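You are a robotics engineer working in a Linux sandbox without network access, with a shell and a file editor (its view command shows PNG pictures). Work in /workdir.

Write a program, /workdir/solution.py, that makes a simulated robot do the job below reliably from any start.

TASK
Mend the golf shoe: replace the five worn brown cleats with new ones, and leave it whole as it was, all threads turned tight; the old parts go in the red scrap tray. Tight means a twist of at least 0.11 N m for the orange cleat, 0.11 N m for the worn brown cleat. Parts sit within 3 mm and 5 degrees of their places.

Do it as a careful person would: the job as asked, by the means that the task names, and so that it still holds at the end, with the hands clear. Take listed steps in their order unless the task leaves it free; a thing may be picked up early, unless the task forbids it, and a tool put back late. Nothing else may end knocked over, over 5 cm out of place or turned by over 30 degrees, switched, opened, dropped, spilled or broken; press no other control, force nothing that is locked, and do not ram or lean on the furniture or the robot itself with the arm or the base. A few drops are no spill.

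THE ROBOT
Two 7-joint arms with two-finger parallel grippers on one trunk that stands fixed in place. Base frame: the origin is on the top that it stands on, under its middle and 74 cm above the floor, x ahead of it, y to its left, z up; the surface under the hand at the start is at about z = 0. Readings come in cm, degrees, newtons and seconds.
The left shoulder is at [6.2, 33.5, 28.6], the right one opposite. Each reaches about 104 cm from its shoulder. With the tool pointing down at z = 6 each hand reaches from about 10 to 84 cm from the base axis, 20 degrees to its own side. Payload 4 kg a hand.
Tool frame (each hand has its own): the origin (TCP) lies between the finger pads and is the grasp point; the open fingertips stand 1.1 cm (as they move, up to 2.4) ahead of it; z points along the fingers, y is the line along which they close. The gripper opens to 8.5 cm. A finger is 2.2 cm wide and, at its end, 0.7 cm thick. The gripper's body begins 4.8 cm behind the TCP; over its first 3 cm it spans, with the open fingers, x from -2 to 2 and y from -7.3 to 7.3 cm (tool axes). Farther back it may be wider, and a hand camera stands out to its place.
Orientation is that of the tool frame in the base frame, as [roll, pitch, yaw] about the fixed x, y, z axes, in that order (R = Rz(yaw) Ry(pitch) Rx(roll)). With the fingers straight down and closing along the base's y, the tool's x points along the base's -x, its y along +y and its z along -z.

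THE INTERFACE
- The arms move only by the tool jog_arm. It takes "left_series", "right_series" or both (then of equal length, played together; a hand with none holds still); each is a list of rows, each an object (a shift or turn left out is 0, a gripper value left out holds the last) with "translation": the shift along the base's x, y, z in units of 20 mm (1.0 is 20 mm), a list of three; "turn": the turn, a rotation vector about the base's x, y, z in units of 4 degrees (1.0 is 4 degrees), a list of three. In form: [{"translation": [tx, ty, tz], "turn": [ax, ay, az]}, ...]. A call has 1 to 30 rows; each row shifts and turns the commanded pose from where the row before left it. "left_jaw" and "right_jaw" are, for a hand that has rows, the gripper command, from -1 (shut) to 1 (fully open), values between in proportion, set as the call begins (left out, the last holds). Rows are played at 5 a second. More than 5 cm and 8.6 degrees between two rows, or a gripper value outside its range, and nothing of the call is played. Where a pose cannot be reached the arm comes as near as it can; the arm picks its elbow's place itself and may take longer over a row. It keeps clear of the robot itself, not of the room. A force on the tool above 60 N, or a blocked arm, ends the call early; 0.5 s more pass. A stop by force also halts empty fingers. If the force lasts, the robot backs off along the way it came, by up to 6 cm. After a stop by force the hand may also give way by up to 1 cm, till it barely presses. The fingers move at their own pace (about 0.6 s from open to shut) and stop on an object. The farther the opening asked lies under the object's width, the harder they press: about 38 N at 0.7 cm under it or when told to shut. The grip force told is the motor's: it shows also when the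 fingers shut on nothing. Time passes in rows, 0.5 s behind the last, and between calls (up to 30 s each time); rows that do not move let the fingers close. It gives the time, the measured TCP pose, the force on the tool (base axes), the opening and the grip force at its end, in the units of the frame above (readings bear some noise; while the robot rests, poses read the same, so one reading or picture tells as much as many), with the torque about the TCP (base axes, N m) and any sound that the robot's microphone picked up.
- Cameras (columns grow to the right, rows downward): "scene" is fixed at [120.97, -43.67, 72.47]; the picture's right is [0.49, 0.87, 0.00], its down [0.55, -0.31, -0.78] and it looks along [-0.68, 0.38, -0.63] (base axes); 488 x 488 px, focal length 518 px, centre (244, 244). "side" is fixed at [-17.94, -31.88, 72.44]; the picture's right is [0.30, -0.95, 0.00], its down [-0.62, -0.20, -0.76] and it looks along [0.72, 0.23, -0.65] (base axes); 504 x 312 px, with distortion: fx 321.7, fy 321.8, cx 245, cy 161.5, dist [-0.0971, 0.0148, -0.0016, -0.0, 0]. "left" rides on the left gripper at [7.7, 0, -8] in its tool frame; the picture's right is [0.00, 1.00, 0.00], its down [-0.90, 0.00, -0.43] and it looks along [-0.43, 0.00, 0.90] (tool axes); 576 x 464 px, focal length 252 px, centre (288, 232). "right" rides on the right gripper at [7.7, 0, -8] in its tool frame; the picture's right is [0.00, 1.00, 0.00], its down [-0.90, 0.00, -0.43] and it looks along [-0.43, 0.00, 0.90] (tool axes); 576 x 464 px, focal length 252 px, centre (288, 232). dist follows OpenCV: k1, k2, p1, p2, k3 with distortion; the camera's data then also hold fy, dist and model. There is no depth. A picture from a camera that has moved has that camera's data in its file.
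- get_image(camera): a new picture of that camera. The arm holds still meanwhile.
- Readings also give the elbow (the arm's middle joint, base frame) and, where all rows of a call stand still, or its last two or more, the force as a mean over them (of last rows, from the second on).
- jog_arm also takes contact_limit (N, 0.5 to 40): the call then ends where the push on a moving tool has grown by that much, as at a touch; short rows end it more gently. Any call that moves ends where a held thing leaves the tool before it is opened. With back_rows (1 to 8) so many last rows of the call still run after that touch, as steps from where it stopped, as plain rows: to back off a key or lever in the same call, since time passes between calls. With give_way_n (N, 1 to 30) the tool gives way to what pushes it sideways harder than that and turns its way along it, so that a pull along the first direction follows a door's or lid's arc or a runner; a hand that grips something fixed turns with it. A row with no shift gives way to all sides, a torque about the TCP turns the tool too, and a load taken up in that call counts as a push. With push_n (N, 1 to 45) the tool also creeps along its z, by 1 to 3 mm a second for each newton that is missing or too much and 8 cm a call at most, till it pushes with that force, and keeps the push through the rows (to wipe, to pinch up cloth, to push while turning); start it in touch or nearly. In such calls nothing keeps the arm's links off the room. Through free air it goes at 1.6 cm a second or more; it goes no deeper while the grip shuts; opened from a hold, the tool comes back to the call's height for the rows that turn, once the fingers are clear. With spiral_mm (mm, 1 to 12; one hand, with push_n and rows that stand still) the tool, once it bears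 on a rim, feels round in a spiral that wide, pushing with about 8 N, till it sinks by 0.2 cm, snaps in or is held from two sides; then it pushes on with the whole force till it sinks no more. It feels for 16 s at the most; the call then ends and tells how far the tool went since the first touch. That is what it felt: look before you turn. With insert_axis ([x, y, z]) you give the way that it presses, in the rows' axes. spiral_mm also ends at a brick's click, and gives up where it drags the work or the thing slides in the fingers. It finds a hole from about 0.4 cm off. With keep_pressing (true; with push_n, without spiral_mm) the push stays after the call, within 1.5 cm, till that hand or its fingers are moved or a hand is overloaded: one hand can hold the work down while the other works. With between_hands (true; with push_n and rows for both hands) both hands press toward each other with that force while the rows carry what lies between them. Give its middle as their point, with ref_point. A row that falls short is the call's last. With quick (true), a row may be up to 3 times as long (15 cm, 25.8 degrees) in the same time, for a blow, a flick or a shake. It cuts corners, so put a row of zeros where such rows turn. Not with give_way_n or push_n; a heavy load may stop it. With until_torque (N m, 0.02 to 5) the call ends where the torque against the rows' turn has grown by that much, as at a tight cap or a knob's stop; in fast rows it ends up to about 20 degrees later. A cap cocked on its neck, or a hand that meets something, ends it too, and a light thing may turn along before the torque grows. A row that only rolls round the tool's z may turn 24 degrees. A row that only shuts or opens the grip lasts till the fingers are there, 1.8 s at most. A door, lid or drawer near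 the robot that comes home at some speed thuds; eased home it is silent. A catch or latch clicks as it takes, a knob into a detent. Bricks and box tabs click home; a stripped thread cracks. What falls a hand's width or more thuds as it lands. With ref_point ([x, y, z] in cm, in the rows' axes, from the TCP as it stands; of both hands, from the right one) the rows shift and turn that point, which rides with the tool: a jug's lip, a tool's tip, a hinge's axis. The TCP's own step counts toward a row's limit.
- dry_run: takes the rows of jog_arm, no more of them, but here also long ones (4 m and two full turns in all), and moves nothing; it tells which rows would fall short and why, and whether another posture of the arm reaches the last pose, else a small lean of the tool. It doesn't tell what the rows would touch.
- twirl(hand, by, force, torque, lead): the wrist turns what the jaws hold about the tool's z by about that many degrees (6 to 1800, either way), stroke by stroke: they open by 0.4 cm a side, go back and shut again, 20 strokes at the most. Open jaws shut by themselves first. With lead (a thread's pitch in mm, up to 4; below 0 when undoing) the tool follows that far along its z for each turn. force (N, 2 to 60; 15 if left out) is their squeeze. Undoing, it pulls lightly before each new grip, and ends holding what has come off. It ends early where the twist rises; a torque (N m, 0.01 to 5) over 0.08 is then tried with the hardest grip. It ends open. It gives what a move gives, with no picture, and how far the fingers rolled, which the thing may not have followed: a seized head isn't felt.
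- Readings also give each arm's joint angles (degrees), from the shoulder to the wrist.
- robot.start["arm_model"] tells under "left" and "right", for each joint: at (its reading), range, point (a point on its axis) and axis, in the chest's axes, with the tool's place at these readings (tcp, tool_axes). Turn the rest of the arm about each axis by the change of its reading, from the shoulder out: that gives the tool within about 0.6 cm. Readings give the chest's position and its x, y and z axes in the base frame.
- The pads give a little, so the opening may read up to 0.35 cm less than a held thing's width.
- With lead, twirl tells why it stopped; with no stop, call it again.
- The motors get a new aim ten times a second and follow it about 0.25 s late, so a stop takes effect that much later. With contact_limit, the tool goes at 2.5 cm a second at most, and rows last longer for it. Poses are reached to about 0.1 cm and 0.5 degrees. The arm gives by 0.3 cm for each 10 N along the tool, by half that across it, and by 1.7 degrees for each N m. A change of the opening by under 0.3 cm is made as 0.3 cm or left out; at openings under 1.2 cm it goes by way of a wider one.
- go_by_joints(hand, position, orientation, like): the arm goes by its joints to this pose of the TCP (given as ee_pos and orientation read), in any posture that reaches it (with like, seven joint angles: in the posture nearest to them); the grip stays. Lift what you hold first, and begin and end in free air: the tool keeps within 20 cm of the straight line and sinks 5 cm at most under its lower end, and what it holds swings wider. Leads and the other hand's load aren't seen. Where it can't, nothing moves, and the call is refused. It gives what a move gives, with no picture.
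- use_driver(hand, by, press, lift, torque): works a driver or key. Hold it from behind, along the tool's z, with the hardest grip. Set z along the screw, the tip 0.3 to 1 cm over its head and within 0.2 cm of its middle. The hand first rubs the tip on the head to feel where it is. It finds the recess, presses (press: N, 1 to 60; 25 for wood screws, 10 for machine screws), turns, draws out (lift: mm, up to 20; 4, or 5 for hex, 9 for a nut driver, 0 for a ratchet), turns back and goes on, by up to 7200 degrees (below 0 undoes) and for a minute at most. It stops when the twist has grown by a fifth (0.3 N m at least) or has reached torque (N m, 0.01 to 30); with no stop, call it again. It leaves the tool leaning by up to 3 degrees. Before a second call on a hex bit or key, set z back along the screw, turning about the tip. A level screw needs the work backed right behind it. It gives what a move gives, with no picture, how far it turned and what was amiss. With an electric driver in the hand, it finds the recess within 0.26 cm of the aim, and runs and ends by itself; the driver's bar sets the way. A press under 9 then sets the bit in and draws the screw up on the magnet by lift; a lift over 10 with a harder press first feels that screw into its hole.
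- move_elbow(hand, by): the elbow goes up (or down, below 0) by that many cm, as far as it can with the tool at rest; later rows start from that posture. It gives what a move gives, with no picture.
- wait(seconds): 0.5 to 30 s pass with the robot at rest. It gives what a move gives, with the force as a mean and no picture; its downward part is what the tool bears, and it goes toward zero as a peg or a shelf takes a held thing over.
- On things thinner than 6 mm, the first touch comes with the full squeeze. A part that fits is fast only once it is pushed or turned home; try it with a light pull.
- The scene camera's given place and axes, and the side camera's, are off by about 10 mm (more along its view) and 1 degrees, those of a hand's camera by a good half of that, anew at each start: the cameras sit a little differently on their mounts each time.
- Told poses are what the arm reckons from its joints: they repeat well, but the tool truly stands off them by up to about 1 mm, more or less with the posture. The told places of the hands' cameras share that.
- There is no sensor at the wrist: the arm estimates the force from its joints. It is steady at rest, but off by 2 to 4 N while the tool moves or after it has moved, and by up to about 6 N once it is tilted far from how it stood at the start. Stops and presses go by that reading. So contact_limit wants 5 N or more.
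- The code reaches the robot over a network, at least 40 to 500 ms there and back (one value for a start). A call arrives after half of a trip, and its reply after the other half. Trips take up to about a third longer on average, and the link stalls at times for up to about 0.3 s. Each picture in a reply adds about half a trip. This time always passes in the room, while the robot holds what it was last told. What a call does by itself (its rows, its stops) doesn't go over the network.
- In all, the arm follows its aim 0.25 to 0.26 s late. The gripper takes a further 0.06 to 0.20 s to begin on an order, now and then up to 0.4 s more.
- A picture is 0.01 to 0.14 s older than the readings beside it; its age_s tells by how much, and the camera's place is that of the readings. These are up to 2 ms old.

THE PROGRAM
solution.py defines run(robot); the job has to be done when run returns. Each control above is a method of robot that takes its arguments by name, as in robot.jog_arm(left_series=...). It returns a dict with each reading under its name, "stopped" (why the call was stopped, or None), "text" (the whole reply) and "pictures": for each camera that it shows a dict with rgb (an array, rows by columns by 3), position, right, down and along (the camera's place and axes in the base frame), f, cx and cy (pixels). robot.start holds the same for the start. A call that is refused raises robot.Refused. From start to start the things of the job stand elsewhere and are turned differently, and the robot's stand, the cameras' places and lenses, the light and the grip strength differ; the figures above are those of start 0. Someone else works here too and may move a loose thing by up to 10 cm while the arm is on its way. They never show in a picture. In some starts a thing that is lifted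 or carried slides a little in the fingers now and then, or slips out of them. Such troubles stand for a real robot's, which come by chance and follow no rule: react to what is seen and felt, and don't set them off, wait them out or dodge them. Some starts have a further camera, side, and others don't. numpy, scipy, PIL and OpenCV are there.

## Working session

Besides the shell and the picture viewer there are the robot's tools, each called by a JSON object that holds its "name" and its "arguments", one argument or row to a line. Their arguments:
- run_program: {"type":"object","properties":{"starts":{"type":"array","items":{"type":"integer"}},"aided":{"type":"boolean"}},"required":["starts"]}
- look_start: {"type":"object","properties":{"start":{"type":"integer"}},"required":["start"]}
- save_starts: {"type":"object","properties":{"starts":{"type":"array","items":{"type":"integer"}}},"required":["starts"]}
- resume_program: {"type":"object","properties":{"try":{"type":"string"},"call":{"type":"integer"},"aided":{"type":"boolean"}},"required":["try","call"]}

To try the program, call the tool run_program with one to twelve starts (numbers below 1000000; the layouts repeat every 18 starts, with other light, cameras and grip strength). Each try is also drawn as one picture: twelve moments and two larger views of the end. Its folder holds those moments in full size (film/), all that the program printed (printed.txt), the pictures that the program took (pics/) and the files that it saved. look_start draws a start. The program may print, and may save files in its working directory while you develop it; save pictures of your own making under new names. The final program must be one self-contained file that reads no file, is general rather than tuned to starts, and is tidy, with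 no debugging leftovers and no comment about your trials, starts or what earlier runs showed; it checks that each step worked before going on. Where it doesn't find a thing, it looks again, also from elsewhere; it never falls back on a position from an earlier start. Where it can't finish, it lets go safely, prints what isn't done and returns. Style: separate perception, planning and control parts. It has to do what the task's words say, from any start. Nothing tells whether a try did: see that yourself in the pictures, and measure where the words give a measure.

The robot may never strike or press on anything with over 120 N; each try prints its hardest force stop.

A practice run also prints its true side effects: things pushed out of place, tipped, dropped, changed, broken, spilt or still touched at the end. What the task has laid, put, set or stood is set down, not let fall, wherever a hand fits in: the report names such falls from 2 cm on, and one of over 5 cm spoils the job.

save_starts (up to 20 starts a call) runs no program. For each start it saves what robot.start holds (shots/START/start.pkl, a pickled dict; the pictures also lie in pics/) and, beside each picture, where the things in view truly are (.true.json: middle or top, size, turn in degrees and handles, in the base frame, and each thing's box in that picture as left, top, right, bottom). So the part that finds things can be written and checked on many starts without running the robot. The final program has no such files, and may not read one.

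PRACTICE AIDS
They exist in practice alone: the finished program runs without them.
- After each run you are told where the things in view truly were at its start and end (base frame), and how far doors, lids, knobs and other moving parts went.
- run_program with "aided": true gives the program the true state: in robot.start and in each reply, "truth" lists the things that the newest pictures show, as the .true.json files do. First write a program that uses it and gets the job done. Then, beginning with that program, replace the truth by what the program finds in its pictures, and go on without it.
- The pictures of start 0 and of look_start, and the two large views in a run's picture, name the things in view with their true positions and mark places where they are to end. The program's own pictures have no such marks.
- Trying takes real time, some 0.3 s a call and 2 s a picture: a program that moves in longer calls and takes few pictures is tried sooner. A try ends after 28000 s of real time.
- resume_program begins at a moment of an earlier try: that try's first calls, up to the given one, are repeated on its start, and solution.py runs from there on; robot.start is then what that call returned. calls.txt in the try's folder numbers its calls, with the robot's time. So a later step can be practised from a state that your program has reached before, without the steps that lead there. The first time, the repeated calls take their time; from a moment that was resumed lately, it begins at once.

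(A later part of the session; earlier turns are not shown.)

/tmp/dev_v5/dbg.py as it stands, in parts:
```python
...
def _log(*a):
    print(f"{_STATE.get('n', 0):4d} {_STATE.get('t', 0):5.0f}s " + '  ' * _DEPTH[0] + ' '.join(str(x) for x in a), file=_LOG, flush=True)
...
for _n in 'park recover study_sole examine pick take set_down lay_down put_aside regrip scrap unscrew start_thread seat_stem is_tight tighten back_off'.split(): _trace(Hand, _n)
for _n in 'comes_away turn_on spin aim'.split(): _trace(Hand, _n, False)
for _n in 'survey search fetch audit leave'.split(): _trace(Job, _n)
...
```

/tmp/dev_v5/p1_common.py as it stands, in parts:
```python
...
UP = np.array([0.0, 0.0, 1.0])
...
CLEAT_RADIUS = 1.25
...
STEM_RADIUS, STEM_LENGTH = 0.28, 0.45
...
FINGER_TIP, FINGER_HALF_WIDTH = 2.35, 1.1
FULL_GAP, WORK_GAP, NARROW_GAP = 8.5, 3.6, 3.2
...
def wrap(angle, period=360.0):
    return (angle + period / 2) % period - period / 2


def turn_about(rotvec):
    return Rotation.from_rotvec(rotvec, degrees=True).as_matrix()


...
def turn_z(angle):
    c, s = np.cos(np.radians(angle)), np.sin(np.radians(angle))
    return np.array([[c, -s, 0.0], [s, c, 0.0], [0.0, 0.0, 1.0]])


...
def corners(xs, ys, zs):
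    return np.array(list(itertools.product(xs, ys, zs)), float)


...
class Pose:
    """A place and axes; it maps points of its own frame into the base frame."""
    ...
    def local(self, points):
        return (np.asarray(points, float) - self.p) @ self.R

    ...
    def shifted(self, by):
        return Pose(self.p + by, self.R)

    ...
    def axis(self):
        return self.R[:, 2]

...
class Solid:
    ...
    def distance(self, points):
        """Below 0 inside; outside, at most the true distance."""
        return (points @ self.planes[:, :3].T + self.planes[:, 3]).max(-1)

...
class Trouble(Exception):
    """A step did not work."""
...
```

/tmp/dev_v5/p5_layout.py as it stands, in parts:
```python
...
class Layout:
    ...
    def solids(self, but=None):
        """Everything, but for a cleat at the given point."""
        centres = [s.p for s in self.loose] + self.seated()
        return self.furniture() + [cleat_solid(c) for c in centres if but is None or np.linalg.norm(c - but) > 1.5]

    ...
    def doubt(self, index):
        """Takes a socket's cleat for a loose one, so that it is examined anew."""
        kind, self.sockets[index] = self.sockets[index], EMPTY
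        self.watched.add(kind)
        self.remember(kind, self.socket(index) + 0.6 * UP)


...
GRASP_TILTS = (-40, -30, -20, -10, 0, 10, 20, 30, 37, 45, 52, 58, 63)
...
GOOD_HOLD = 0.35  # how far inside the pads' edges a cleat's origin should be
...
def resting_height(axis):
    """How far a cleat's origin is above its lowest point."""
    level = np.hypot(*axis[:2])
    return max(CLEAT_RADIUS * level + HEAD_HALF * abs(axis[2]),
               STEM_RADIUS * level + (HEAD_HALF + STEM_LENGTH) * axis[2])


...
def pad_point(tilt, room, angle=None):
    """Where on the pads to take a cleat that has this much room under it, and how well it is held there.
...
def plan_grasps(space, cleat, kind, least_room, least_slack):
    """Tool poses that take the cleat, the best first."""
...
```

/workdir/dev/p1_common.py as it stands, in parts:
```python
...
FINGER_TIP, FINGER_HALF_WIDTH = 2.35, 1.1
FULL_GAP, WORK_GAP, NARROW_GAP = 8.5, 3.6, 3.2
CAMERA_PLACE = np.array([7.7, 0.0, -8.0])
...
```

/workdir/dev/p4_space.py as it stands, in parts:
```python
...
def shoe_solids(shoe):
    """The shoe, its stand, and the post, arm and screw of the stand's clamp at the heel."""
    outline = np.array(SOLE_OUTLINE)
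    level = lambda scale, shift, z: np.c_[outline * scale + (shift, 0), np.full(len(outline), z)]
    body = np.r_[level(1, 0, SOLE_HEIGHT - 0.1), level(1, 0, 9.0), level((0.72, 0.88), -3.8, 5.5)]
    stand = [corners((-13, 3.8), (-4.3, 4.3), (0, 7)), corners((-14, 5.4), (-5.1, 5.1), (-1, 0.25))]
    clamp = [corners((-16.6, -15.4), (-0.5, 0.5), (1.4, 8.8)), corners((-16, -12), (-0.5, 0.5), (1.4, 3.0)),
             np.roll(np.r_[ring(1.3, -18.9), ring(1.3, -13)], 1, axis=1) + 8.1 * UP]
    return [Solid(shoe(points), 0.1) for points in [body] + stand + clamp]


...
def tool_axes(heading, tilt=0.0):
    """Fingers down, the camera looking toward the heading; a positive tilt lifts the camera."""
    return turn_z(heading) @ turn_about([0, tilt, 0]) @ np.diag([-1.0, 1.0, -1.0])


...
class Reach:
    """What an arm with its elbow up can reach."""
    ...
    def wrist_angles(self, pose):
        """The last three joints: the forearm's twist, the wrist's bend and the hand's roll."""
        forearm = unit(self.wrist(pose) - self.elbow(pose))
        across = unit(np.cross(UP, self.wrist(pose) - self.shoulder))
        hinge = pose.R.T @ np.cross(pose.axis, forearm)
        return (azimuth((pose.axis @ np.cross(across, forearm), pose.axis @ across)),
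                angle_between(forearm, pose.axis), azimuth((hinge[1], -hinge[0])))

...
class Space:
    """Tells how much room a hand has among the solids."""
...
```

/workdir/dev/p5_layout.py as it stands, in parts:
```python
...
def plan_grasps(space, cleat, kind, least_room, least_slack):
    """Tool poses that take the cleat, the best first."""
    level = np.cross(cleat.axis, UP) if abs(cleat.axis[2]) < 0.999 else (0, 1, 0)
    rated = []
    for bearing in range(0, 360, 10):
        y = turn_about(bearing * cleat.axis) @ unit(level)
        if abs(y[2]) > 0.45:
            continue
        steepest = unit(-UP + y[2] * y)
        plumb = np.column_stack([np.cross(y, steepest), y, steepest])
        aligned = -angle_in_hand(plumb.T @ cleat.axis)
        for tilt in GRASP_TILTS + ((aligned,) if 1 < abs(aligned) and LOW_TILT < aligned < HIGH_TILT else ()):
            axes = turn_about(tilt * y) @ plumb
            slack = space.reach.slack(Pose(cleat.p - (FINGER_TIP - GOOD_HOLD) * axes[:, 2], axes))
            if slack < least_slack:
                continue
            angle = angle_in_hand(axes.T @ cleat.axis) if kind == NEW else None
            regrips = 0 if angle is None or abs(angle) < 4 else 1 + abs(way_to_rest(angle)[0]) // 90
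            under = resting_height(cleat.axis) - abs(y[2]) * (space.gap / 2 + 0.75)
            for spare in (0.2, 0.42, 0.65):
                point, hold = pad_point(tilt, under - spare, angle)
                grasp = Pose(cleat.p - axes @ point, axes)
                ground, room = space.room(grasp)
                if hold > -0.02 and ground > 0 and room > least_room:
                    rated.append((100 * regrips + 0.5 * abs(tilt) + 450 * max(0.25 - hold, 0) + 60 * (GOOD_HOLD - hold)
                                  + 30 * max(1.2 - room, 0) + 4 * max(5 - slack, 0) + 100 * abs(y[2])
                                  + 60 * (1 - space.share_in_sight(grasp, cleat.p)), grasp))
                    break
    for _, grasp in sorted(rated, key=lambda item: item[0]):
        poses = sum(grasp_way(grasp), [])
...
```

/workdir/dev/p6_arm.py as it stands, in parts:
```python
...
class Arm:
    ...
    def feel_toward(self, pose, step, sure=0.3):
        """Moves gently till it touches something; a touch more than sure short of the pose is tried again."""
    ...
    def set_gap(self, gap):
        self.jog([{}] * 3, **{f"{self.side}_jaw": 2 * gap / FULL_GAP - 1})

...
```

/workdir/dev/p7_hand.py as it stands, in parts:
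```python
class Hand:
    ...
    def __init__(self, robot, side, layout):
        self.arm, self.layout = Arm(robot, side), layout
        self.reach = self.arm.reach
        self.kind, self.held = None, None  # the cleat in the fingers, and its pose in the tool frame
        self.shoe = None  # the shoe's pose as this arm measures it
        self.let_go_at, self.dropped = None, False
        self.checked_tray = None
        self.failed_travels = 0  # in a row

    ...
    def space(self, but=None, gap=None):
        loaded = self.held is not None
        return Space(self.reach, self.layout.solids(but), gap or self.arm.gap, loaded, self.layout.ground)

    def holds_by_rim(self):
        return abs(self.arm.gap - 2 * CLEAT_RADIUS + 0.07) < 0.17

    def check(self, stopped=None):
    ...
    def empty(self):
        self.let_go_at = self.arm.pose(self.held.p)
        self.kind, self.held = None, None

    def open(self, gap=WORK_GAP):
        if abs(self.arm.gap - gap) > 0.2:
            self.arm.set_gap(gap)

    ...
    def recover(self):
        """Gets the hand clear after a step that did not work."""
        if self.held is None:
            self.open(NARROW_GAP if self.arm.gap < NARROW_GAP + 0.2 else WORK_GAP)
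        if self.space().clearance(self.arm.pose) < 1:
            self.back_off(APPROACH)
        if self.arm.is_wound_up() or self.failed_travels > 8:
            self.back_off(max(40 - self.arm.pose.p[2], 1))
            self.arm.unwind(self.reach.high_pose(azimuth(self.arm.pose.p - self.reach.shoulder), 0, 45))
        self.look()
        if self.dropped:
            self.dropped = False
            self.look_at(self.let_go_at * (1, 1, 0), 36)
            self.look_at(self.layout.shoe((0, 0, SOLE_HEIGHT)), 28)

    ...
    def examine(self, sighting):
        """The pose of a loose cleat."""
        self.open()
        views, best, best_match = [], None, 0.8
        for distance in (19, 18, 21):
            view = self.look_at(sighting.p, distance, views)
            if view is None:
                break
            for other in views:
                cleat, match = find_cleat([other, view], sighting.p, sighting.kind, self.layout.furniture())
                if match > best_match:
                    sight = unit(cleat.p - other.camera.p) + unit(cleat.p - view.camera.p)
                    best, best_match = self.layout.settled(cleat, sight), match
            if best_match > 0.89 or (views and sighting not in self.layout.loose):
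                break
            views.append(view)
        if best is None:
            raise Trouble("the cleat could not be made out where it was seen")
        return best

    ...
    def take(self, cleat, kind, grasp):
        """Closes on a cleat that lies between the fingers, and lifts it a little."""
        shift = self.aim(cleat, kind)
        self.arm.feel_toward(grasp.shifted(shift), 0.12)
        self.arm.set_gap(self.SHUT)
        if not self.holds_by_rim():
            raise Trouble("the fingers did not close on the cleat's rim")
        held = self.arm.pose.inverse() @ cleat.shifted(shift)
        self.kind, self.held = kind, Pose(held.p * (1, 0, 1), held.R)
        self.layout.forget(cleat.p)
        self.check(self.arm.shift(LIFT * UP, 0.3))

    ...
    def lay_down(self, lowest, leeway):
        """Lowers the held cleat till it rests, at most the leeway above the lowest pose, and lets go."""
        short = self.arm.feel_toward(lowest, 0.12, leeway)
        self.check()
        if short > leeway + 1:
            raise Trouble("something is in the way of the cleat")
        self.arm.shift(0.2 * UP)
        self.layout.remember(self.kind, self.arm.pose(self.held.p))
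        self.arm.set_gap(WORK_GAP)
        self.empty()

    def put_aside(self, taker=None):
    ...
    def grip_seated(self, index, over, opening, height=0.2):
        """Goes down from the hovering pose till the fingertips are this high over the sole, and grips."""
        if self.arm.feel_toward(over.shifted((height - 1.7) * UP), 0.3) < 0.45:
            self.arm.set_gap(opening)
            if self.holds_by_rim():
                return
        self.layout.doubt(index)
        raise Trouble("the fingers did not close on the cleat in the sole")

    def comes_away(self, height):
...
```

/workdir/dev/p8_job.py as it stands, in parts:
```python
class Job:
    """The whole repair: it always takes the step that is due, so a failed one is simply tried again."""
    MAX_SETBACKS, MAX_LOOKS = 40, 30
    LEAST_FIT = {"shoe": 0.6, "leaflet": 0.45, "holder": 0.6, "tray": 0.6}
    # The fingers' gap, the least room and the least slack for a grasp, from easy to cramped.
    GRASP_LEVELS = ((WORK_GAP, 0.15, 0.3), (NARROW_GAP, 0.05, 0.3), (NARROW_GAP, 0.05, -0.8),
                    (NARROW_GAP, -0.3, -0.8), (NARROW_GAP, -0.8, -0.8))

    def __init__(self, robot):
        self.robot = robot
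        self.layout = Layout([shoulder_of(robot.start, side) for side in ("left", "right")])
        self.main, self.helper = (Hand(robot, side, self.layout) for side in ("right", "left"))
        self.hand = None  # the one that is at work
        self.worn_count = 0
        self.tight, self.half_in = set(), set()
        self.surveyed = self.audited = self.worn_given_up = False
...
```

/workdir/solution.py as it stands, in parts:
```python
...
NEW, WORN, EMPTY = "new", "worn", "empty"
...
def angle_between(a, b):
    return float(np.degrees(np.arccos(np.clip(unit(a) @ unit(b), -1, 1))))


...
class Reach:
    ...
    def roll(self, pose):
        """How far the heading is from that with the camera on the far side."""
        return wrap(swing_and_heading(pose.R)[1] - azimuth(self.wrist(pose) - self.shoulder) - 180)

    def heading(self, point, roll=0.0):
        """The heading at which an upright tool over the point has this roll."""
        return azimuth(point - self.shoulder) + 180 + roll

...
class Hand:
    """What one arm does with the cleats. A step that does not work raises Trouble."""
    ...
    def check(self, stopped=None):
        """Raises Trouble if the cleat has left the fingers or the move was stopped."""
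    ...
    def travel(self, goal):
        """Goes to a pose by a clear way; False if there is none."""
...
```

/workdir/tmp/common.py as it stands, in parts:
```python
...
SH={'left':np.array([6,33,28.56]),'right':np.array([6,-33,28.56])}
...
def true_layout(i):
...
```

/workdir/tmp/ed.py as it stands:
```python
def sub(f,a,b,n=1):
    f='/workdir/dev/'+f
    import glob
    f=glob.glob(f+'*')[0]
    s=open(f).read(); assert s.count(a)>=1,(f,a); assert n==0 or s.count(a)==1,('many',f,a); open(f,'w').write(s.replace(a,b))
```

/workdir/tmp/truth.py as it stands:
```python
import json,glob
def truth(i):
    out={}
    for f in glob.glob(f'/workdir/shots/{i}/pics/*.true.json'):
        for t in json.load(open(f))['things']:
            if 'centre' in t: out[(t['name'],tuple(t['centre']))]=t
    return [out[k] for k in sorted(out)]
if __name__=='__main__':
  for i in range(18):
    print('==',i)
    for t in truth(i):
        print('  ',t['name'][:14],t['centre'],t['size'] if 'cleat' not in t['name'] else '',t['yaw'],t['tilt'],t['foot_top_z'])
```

View /workdir/tmp/a.png

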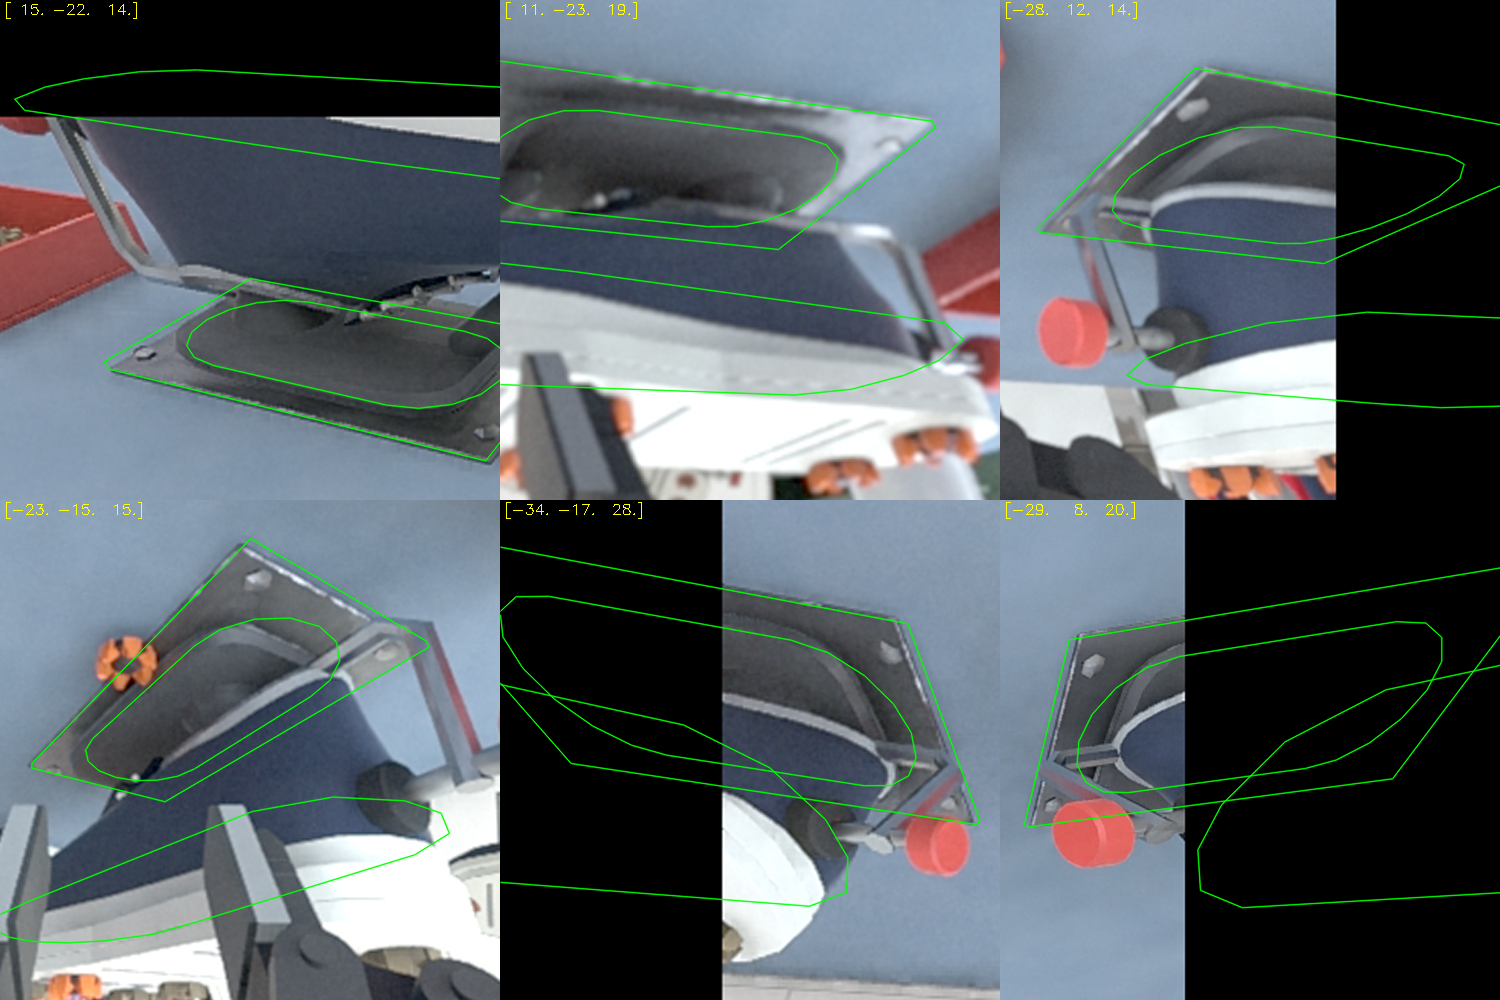

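```bash
cd /workdir; export OMP_NUM_THREADS=1; cat > tmp/e.py <<'E'
exec(open('tmp/ed.py').read())
sub('p4','corners((-13, 3.8), (-4.3, 4.3), (0, 7))','corners((-12.2, 3.9), (-3.9, 3.9), (0, 7))')
sub('p1','FULL_GAP, WORK_GAP, NARROW_GAP = 8.5, 3.6, 3.2','FULL_GAP, WORK_GAP, NARROW_GAP, STEM_GAP = 8.5, 3.6, 3.2, 1.4')
sub('p5','''    """Tool poses that take the cleat, the best first."""
    level =''','''    """Tool poses that take the cleat, the best first; nearly shut fingers take it by the stem, if that points up."""
    by_stem = space.gap < 2 * CLEAT_RADIUS
    if by_stem and cleat.axis[2] > -0.95:
        return
    handle = cleat.p + by_stem * 0.5 * UP
    level =''')
sub('p5','Pose(cleat.p - (FINGER_TIP - GOOD_HOLD) * axes[:, 2], axes)','Pose(handle - (FINGER_TIP - GOOD_HOLD) * axes[:, 2], axes)')
sub('p5','grasp = Pose(cleat.p - axes @ point, axes)','grasp = Pose(handle - axes @ point, axes)')
sub('p7','''    def holds_by_rim(self):
        return abs(self.arm.gap - 2 * CLEAT_RADIUS + 0.07) < 0.17
''','''    def grip(self, opening):
        """Closes the fingers; tells whether they have stopped on the rim, or on the stem if they were set for that."""
        radius = STEM_RADIUS if self.opening == STEM_GAP else CLEAT_RADIUS
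        self.arm.set_gap(opening)
        return abs(self.arm.gap - 2 * radius + 0.07) < 0.17
''')
sub('p7','''        self.arm.set_gap(self.SHUT)
        if not self.holds_by_rim():
            raise Trouble("the fingers did not close on the cleat's rim")
''','''        if not self.grip(self.SHUT):
            raise Trouble("the fingers did not close on the cleat")
''')
sub('p7','''        if self.arm.feel_toward(over.shifted((height - 1.7) * UP), 0.3) < 0.45:
            self.arm.set_gap(opening)
            if self.holds_by_rim():
                return
        self.layout.doubt(index)
        raise Trouble("the fingers did not close on the cleat in the sole")
''','''        if self.arm.feel_toward(over.shifted((height - 1.7) * UP), 0.3) >= 0.45 or not self.grip(opening):
            self.layout.doubt(index)
            raise Trouble("the fingers did not close on the cleat in the sole")
''')
sub('p7','''    def open(self, gap=WORK_GAP):
''','''    def open(self, gap=WORK_GAP):
        self.opening = gap
''')
sub('p7','''        self.shoe = None  # the shoe's''','''        self.opening = WORK_GAP  # how wide the fingers stood when they were last open
        self.shoe = None  # the shoe's''')
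sub('p7','''            self.open(NARROW_GAP if self.arm.gap < NARROW_GAP + 0.2 else WORK_GAP)
''','''            self.open(self.opening)
''')
sub('p7','''        self.arm.set_gap(WORK_GAP)
        self.empty()
''','''        self.open()
        self.empty()
''')
sub('p8','''    GRASP_LEVELS = ((WORK_GAP, 0.15, 0.3), (NARROW_GAP, 0.05, 0.3), (NARROW_GAP, 0.05, -0.8),
                    (NARROW_GAP, -0.3, -0.8), (NARROW_GAP, -0.8, -0.8))
''','''    GRASP_LEVELS = ((WORK_GAP, 0.15, 0.3), (NARROW_GAP, 0.05, 0.3), (NARROW_GAP, 0.05, -0.8), (STEM_GAP, 0.05, -0.8),
                    (NARROW_GAP, -0.3, -0.8), (STEM_GAP, -0.3, -0.8), (NARROW_GAP, -0.8, -0.8))
''')
E
python tmp/e.py; grep -n "holds_by_rim" dev/p*.py; cat > tmp/t34.py <<'E'
exec(open('/workdir/tmp/common.py').read())
i=int(sys.argv[1]); up={'u':np.eye(3),'d':np.diag([1.,-1,-1]),'t':turn_z(70)@turn_about([0,27,0])}[sys.argv[2]]; kind=sys.argv[3]
L,C,side=true_layout(i); L.loose=[]; other='left' if side=='right' else 'right'
print(i,sys.argv[2],side,L.shoe.p,L.shoe.yaw,L.shoe.local(L.places['tray'].p))
for y in (-3.6,-2.4,-1.2,0,2.4):
    row=''
    for x in (-20.1,-18.3,-16.5,-15.35):
        p=L.shoe((x,y,resting_height(up[:,2])))
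        c=Pose(p,up); r='X'
        for (k,(gap,room,slack)),a in itertools.product(enumerate(Job.GRASP_LEVELS),(side,other)):
            if next(plan_grasps(Space(Reach(SH[a]),L.solids(p),gap),c,kind,room,slack),None):
                r=('.123456' if a==side else 'habcdef')[k]; break
        row+=' '+r
    print('%5.1f'%y,row,flush=True)
E
(timeout 400 python tmp/t34.py 1 d worn > tmp/o1.txt) & (timeout 400 python tmp/t34.py 1 t worn > tmp/o2.txt); wait; cat tmp/o1.txt tmp/o2.txt; grep -h "pic " runs/01[4-7]*/debug.txt | grep -o "('worn', [^)]*)" | awk '{print $5,$7}' | tr -d '],)' | sort | uniq -c | sort -rn | head -20
```

```text
1 d left [50.   3.5  0. ] -180.0 [-30.   0.   0.]
 -3.6  3 . 1 3
 -2.4  3 . 1 3
 -1.2  5 4 4 4
  0.0  5 6 6 6
  2.4  c c b f
1 t left [50.   3.5  0. ] -180.0 [-30.   0.   0.]
 -3.6  1 . . .
 -2.4  4 . . 1
 -1.2  4 4 1 4
  0.0  4 6 6 6
  2.4  6 d 6 X
    320 0.0 
    140 -165.0 
     86 -124.0 
     55 -164.0 
     39 14.0 
     38 -169.0 
     36 -125.0 
     29 -170.0 
     25 -90.0 
     24 -161.0 
     22 -129.0 
     22 -120.0 
     18 -175.0 
     18 -167.0 
     18 -160.0 
     18 -114.0 
     16 180.0 
     16 15.0 
     16 -135.0 
     16 -119.0 
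```

```bash
cd /workdir; export OMP_NUM_THREADS=1; cat > tmp/t36.py <<'E'
exec(open('/workdir/tmp/common.py').read())
L,C,side=true_layout(1); L.loose=[]
print({k:(L.shoe.local(v.p),wrap(v.yaw-L.shoe.yaw)) for k,v in L.places.items()})
p=L.shoe((-15.35,2.4,0.45)); S=L.solids(p)
names=['r']*4+['body','stand','plate','post','arm','rod']+['tray']*5+['holder','leaf']+['cl']*7
for a in ('left','right'):
  sp=Space(Reach(SH[a]),S,STEM_GAP); res=[]
  for h in range(0,360,10):
    for t in GRASP_TILTS:
        ax=tool_axes(h,t); pt,hold=pad_point(t,0.25); g=Pose(p+0.5*UP-ax@pt,ax); sl=sp.reach.slack(g)
        if sl<-6: continue
        wrist, elbow = sp.reach.wrist(g), sp.reach.elbow(g)
        pts=np.r_[g(sp.cloud),wrist + np.outer(np.linspace(0, 0.8, 7), elbow - wrist)]; w=np.r_[sp.wants,[5.6]*7]
        d=[(s.distance(pts)-w).min() for s in S]; k=int(np.argmin(d))
        res.append((round(d[k],2),names[k],h,t,round(sl,1),round(hold,2),round(sp.room(g)[0],2),np.array(sp.reach.wrist_angles(g)).round()))
  print(a); [print(r) for r in sorted(res,key=lambda r:-r[0])[:12]]
E
timeout 300 python tmp/t36.py;  grep -h "pic " runs/01[4-7]*/debug.txt | grep -o "('worn', [^)]*)" | sed 's/[][(),]/ /g' | awk '{print $4,$6}' | sort | uniq -c | sort -rn | head -20
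```

```text
{'tray': (array([-30.,   0.,   0.]), 0.0), 'holder': (array([31. ,  1.4,  0. ]), -1.0), 'leaflet': (array([-9.7 , 16.25,  0.  ]), 0.0)}
left
(np.float64(-0.74), 'post', 60, 63, np.float64(-2.5), 0.1, np.float64(0.6), array([ -58.,  107., -110.]))
(np.float64(-0.79), 'rod', 50, 52, np.float64(-4.5), 0.1, np.float64(0.6), array([ -46.,  110., -114.]))
(np.float64(-0.84), 'body', 60, 58, np.float64(-1.6), 0.1, np.float64(0.6), array([ -54.,  106., -109.]))
(np.float64(-0.87), 'post', 50, 58, np.float64(-5.8), 0.1, np.float64(0.6), array([ -51.,  113., -114.]))
(np.float64(-0.9), 'body', 70, 63, np.float64(2.2), 0.1, np.float64(0.6), array([ -59.,   90., -123.]))
(np.float64(-0.95), 'stand', 300, 20, np.float64(-4.1), 0.11, np.float64(0.61), array([ 10., 110., 150.]))
(np.float64(-1.04), 'rod', 120, -20, np.float64(-4.1), 0.11, np.float64(0.61), array([ 10., 110., -30.]))
(np.float64(-1.05), 'body', 80, 63, 1.8, 0.1, np.float64(0.6), array([ -65.,   77., -131.]))
(np.float64(-1.08), 'body', 60, 52, np.float64(-0.5), 0.1, np.float64(0.6), array([ -48.,   99., -114.]))
(np.float64(-1.22), 'body', 100, -30, np.float64(-5.6), 0.1, np.float64(0.62), array([ 22., 113., -47.]))
(np.float64(-1.24), 'body', 270, 37, np.float64(-5.7), 0.1, np.float64(0.61), array([ 30., 113., 125.]))
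(np.float64(-1.25), 'body', 210, -30, np.float64(-4.3), 0.1, np.float64(0.62), array([-23., 111.,  53.]))
right
(np.float64(-0.33), 'leaf', 110, -40, np.float64(4.6), 0.1, np.float64(0.61), array([ 42.,  74., -66.]))
(np.float64(-0.44), 'post', 120, -40, np.float64(1.1), 0.1, np.float64(0.61), array([ 38.,  88., -67.]))
(np.float64(-0.44), 'body', 290, 37, 4.2, 0.1, np.float64(0.61), array([ 39.,  72., 112.]))
(np.float64(-0.49), 'post', 300, 37, np.float64(1.5), 0.1, np.float64(0.61), array([ 36.,  85., 113.]))
(np.float64(-0.52), 'rod', 120, -30, np.float64(2.3), 0.1, np.float64(0.62), array([ 30.,  80., -70.]))
(np.float64(-0.54), 'arm', 300, 30, np.float64(2.3), 0.1, np.float64(0.62), array([ 30.,  80., 110.]))
(np.float64(-0.6), 'post', 140, -40, np.float64(-5.4), 0.1, np.float64(0.61), array([ 34., 110., -62.]))
(np.float64(-0.62), 'body', 100, -40, 6.4, 0.1, np.float64(0.61), array([ 46.,  62., -67.]))
(np.float64(-0.62), 'post', 310, 37, np.float64(-1.7), 0.1, np.float64(0.61), array([ 34., 104., 111.]))
(np.float64(-0.63), 'rod', 320, 37, np.float64(-4.6), 0.1, np.float64(0.61), array([ 32., 109., 118.]))
(np.float64(-0.73), 'stand', 110, -30, np.float64(5.0), 0.1, np.float64(0.62), array([ 32.,  70., -74.]))
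(np.float64(-0.75), 'stand', 280, 37, 4.4, 0.1, np.float64(0.61), array([ 43.,  61., 110.]))
    371 12.7 0
    151 1.1 0
    109 23.9 17
    102 5.2 0
     95 2.1 0
     42 5.3 0
     39 24.0 17
     37 23.9 18
     36 5.1 0
     35 2.0 0
     34 2.1 1
     32 5.2 1
     29 2.2 0
     23 1.1 24
     22 1.9 0
     21 23.8 17
     15 5.0 0
     14 2.2 1
     13 24.0 18
     12 5.3 1
```

```bash
cd /workdir; export OMP_NUM_THREADS=1; cat > tmp/e.py <<'E'
exec(open('tmp/ed.py').read())
sub('p8','(STEM_GAP, -0.3, -0.8)','(STEM_GAP, -0.5, -0.8)')
E
python tmp/e.py
cat > dev/stress.py <<'E'


# ---- practice only: lets cleats fall on purpose, to exercise the recovery
_rng = np.random.default_rng(int(_time.time() * 1000) % 100000); _DROPPED = set()
def _drop(hand, key, xs, ys):
    if key in _DROPPED or hand is not _STATE['job'].main: return
    _DROPPED.add(key)
    p = hand.layout.shoe((_rng.uniform(*xs), _rng.uniform(*ys), 18.0))
    if hand.travel(Pose(p, tool_axes(hand.reach.heading(p, np.clip(hand.reach.roll(hand.arm.pose), -90, 90))))):
        _log('DROP', hand.kind, hand.layout.shoe.local(p))
        hand.arm.set_gap(3.4); hand.arm.set_gap(0.0); hand.check()
_scrap, _thread, _examine = Hand.scrap, Hand.start_thread, Hand.examine
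def _s(self):
    _drop(self, ('w', self.layout.sockets.count(WORN)), (-20.5, -14.5), (-4, 4)); return _scrap(self)
def _st(self, index):
    if index % 3 == 0: _drop(self, ('n', index), (-14, 20), (-6.5, 6.5))
    return _thread(self, index)
def _ex(self, s):
    c = _examine(self, s); _log('LIES', s.kind, self.layout.shoe.local(c.p), 'lean %.0f' % angle_between(c.axis, UP)); return c
Hand.scrap, Hand.start_thread, Hand.examine = _s, _st, _ex
E
cat > build.sh <<'E'
#!/bin/sh
cd /workdir; cat dev/p[0-9]_*.py > solution.py
[ "$1" = dbg ] && cat dev/dbg.py >> solution.py
[ "$1" = stress ] && cat dev/dbg.py dev/stress.py >> solution.py
python -m py_compile solution.py && wc -l solution.py
E
sed -i "s/for _n in 'comes_away turn_on spin aim'/for _n in 'comes_away turn_on spin aim grip'/" dev/dbg.py
./build.sh stress; awk 'length>120' dev/p*.py
```

```text
2036 solution.py
```

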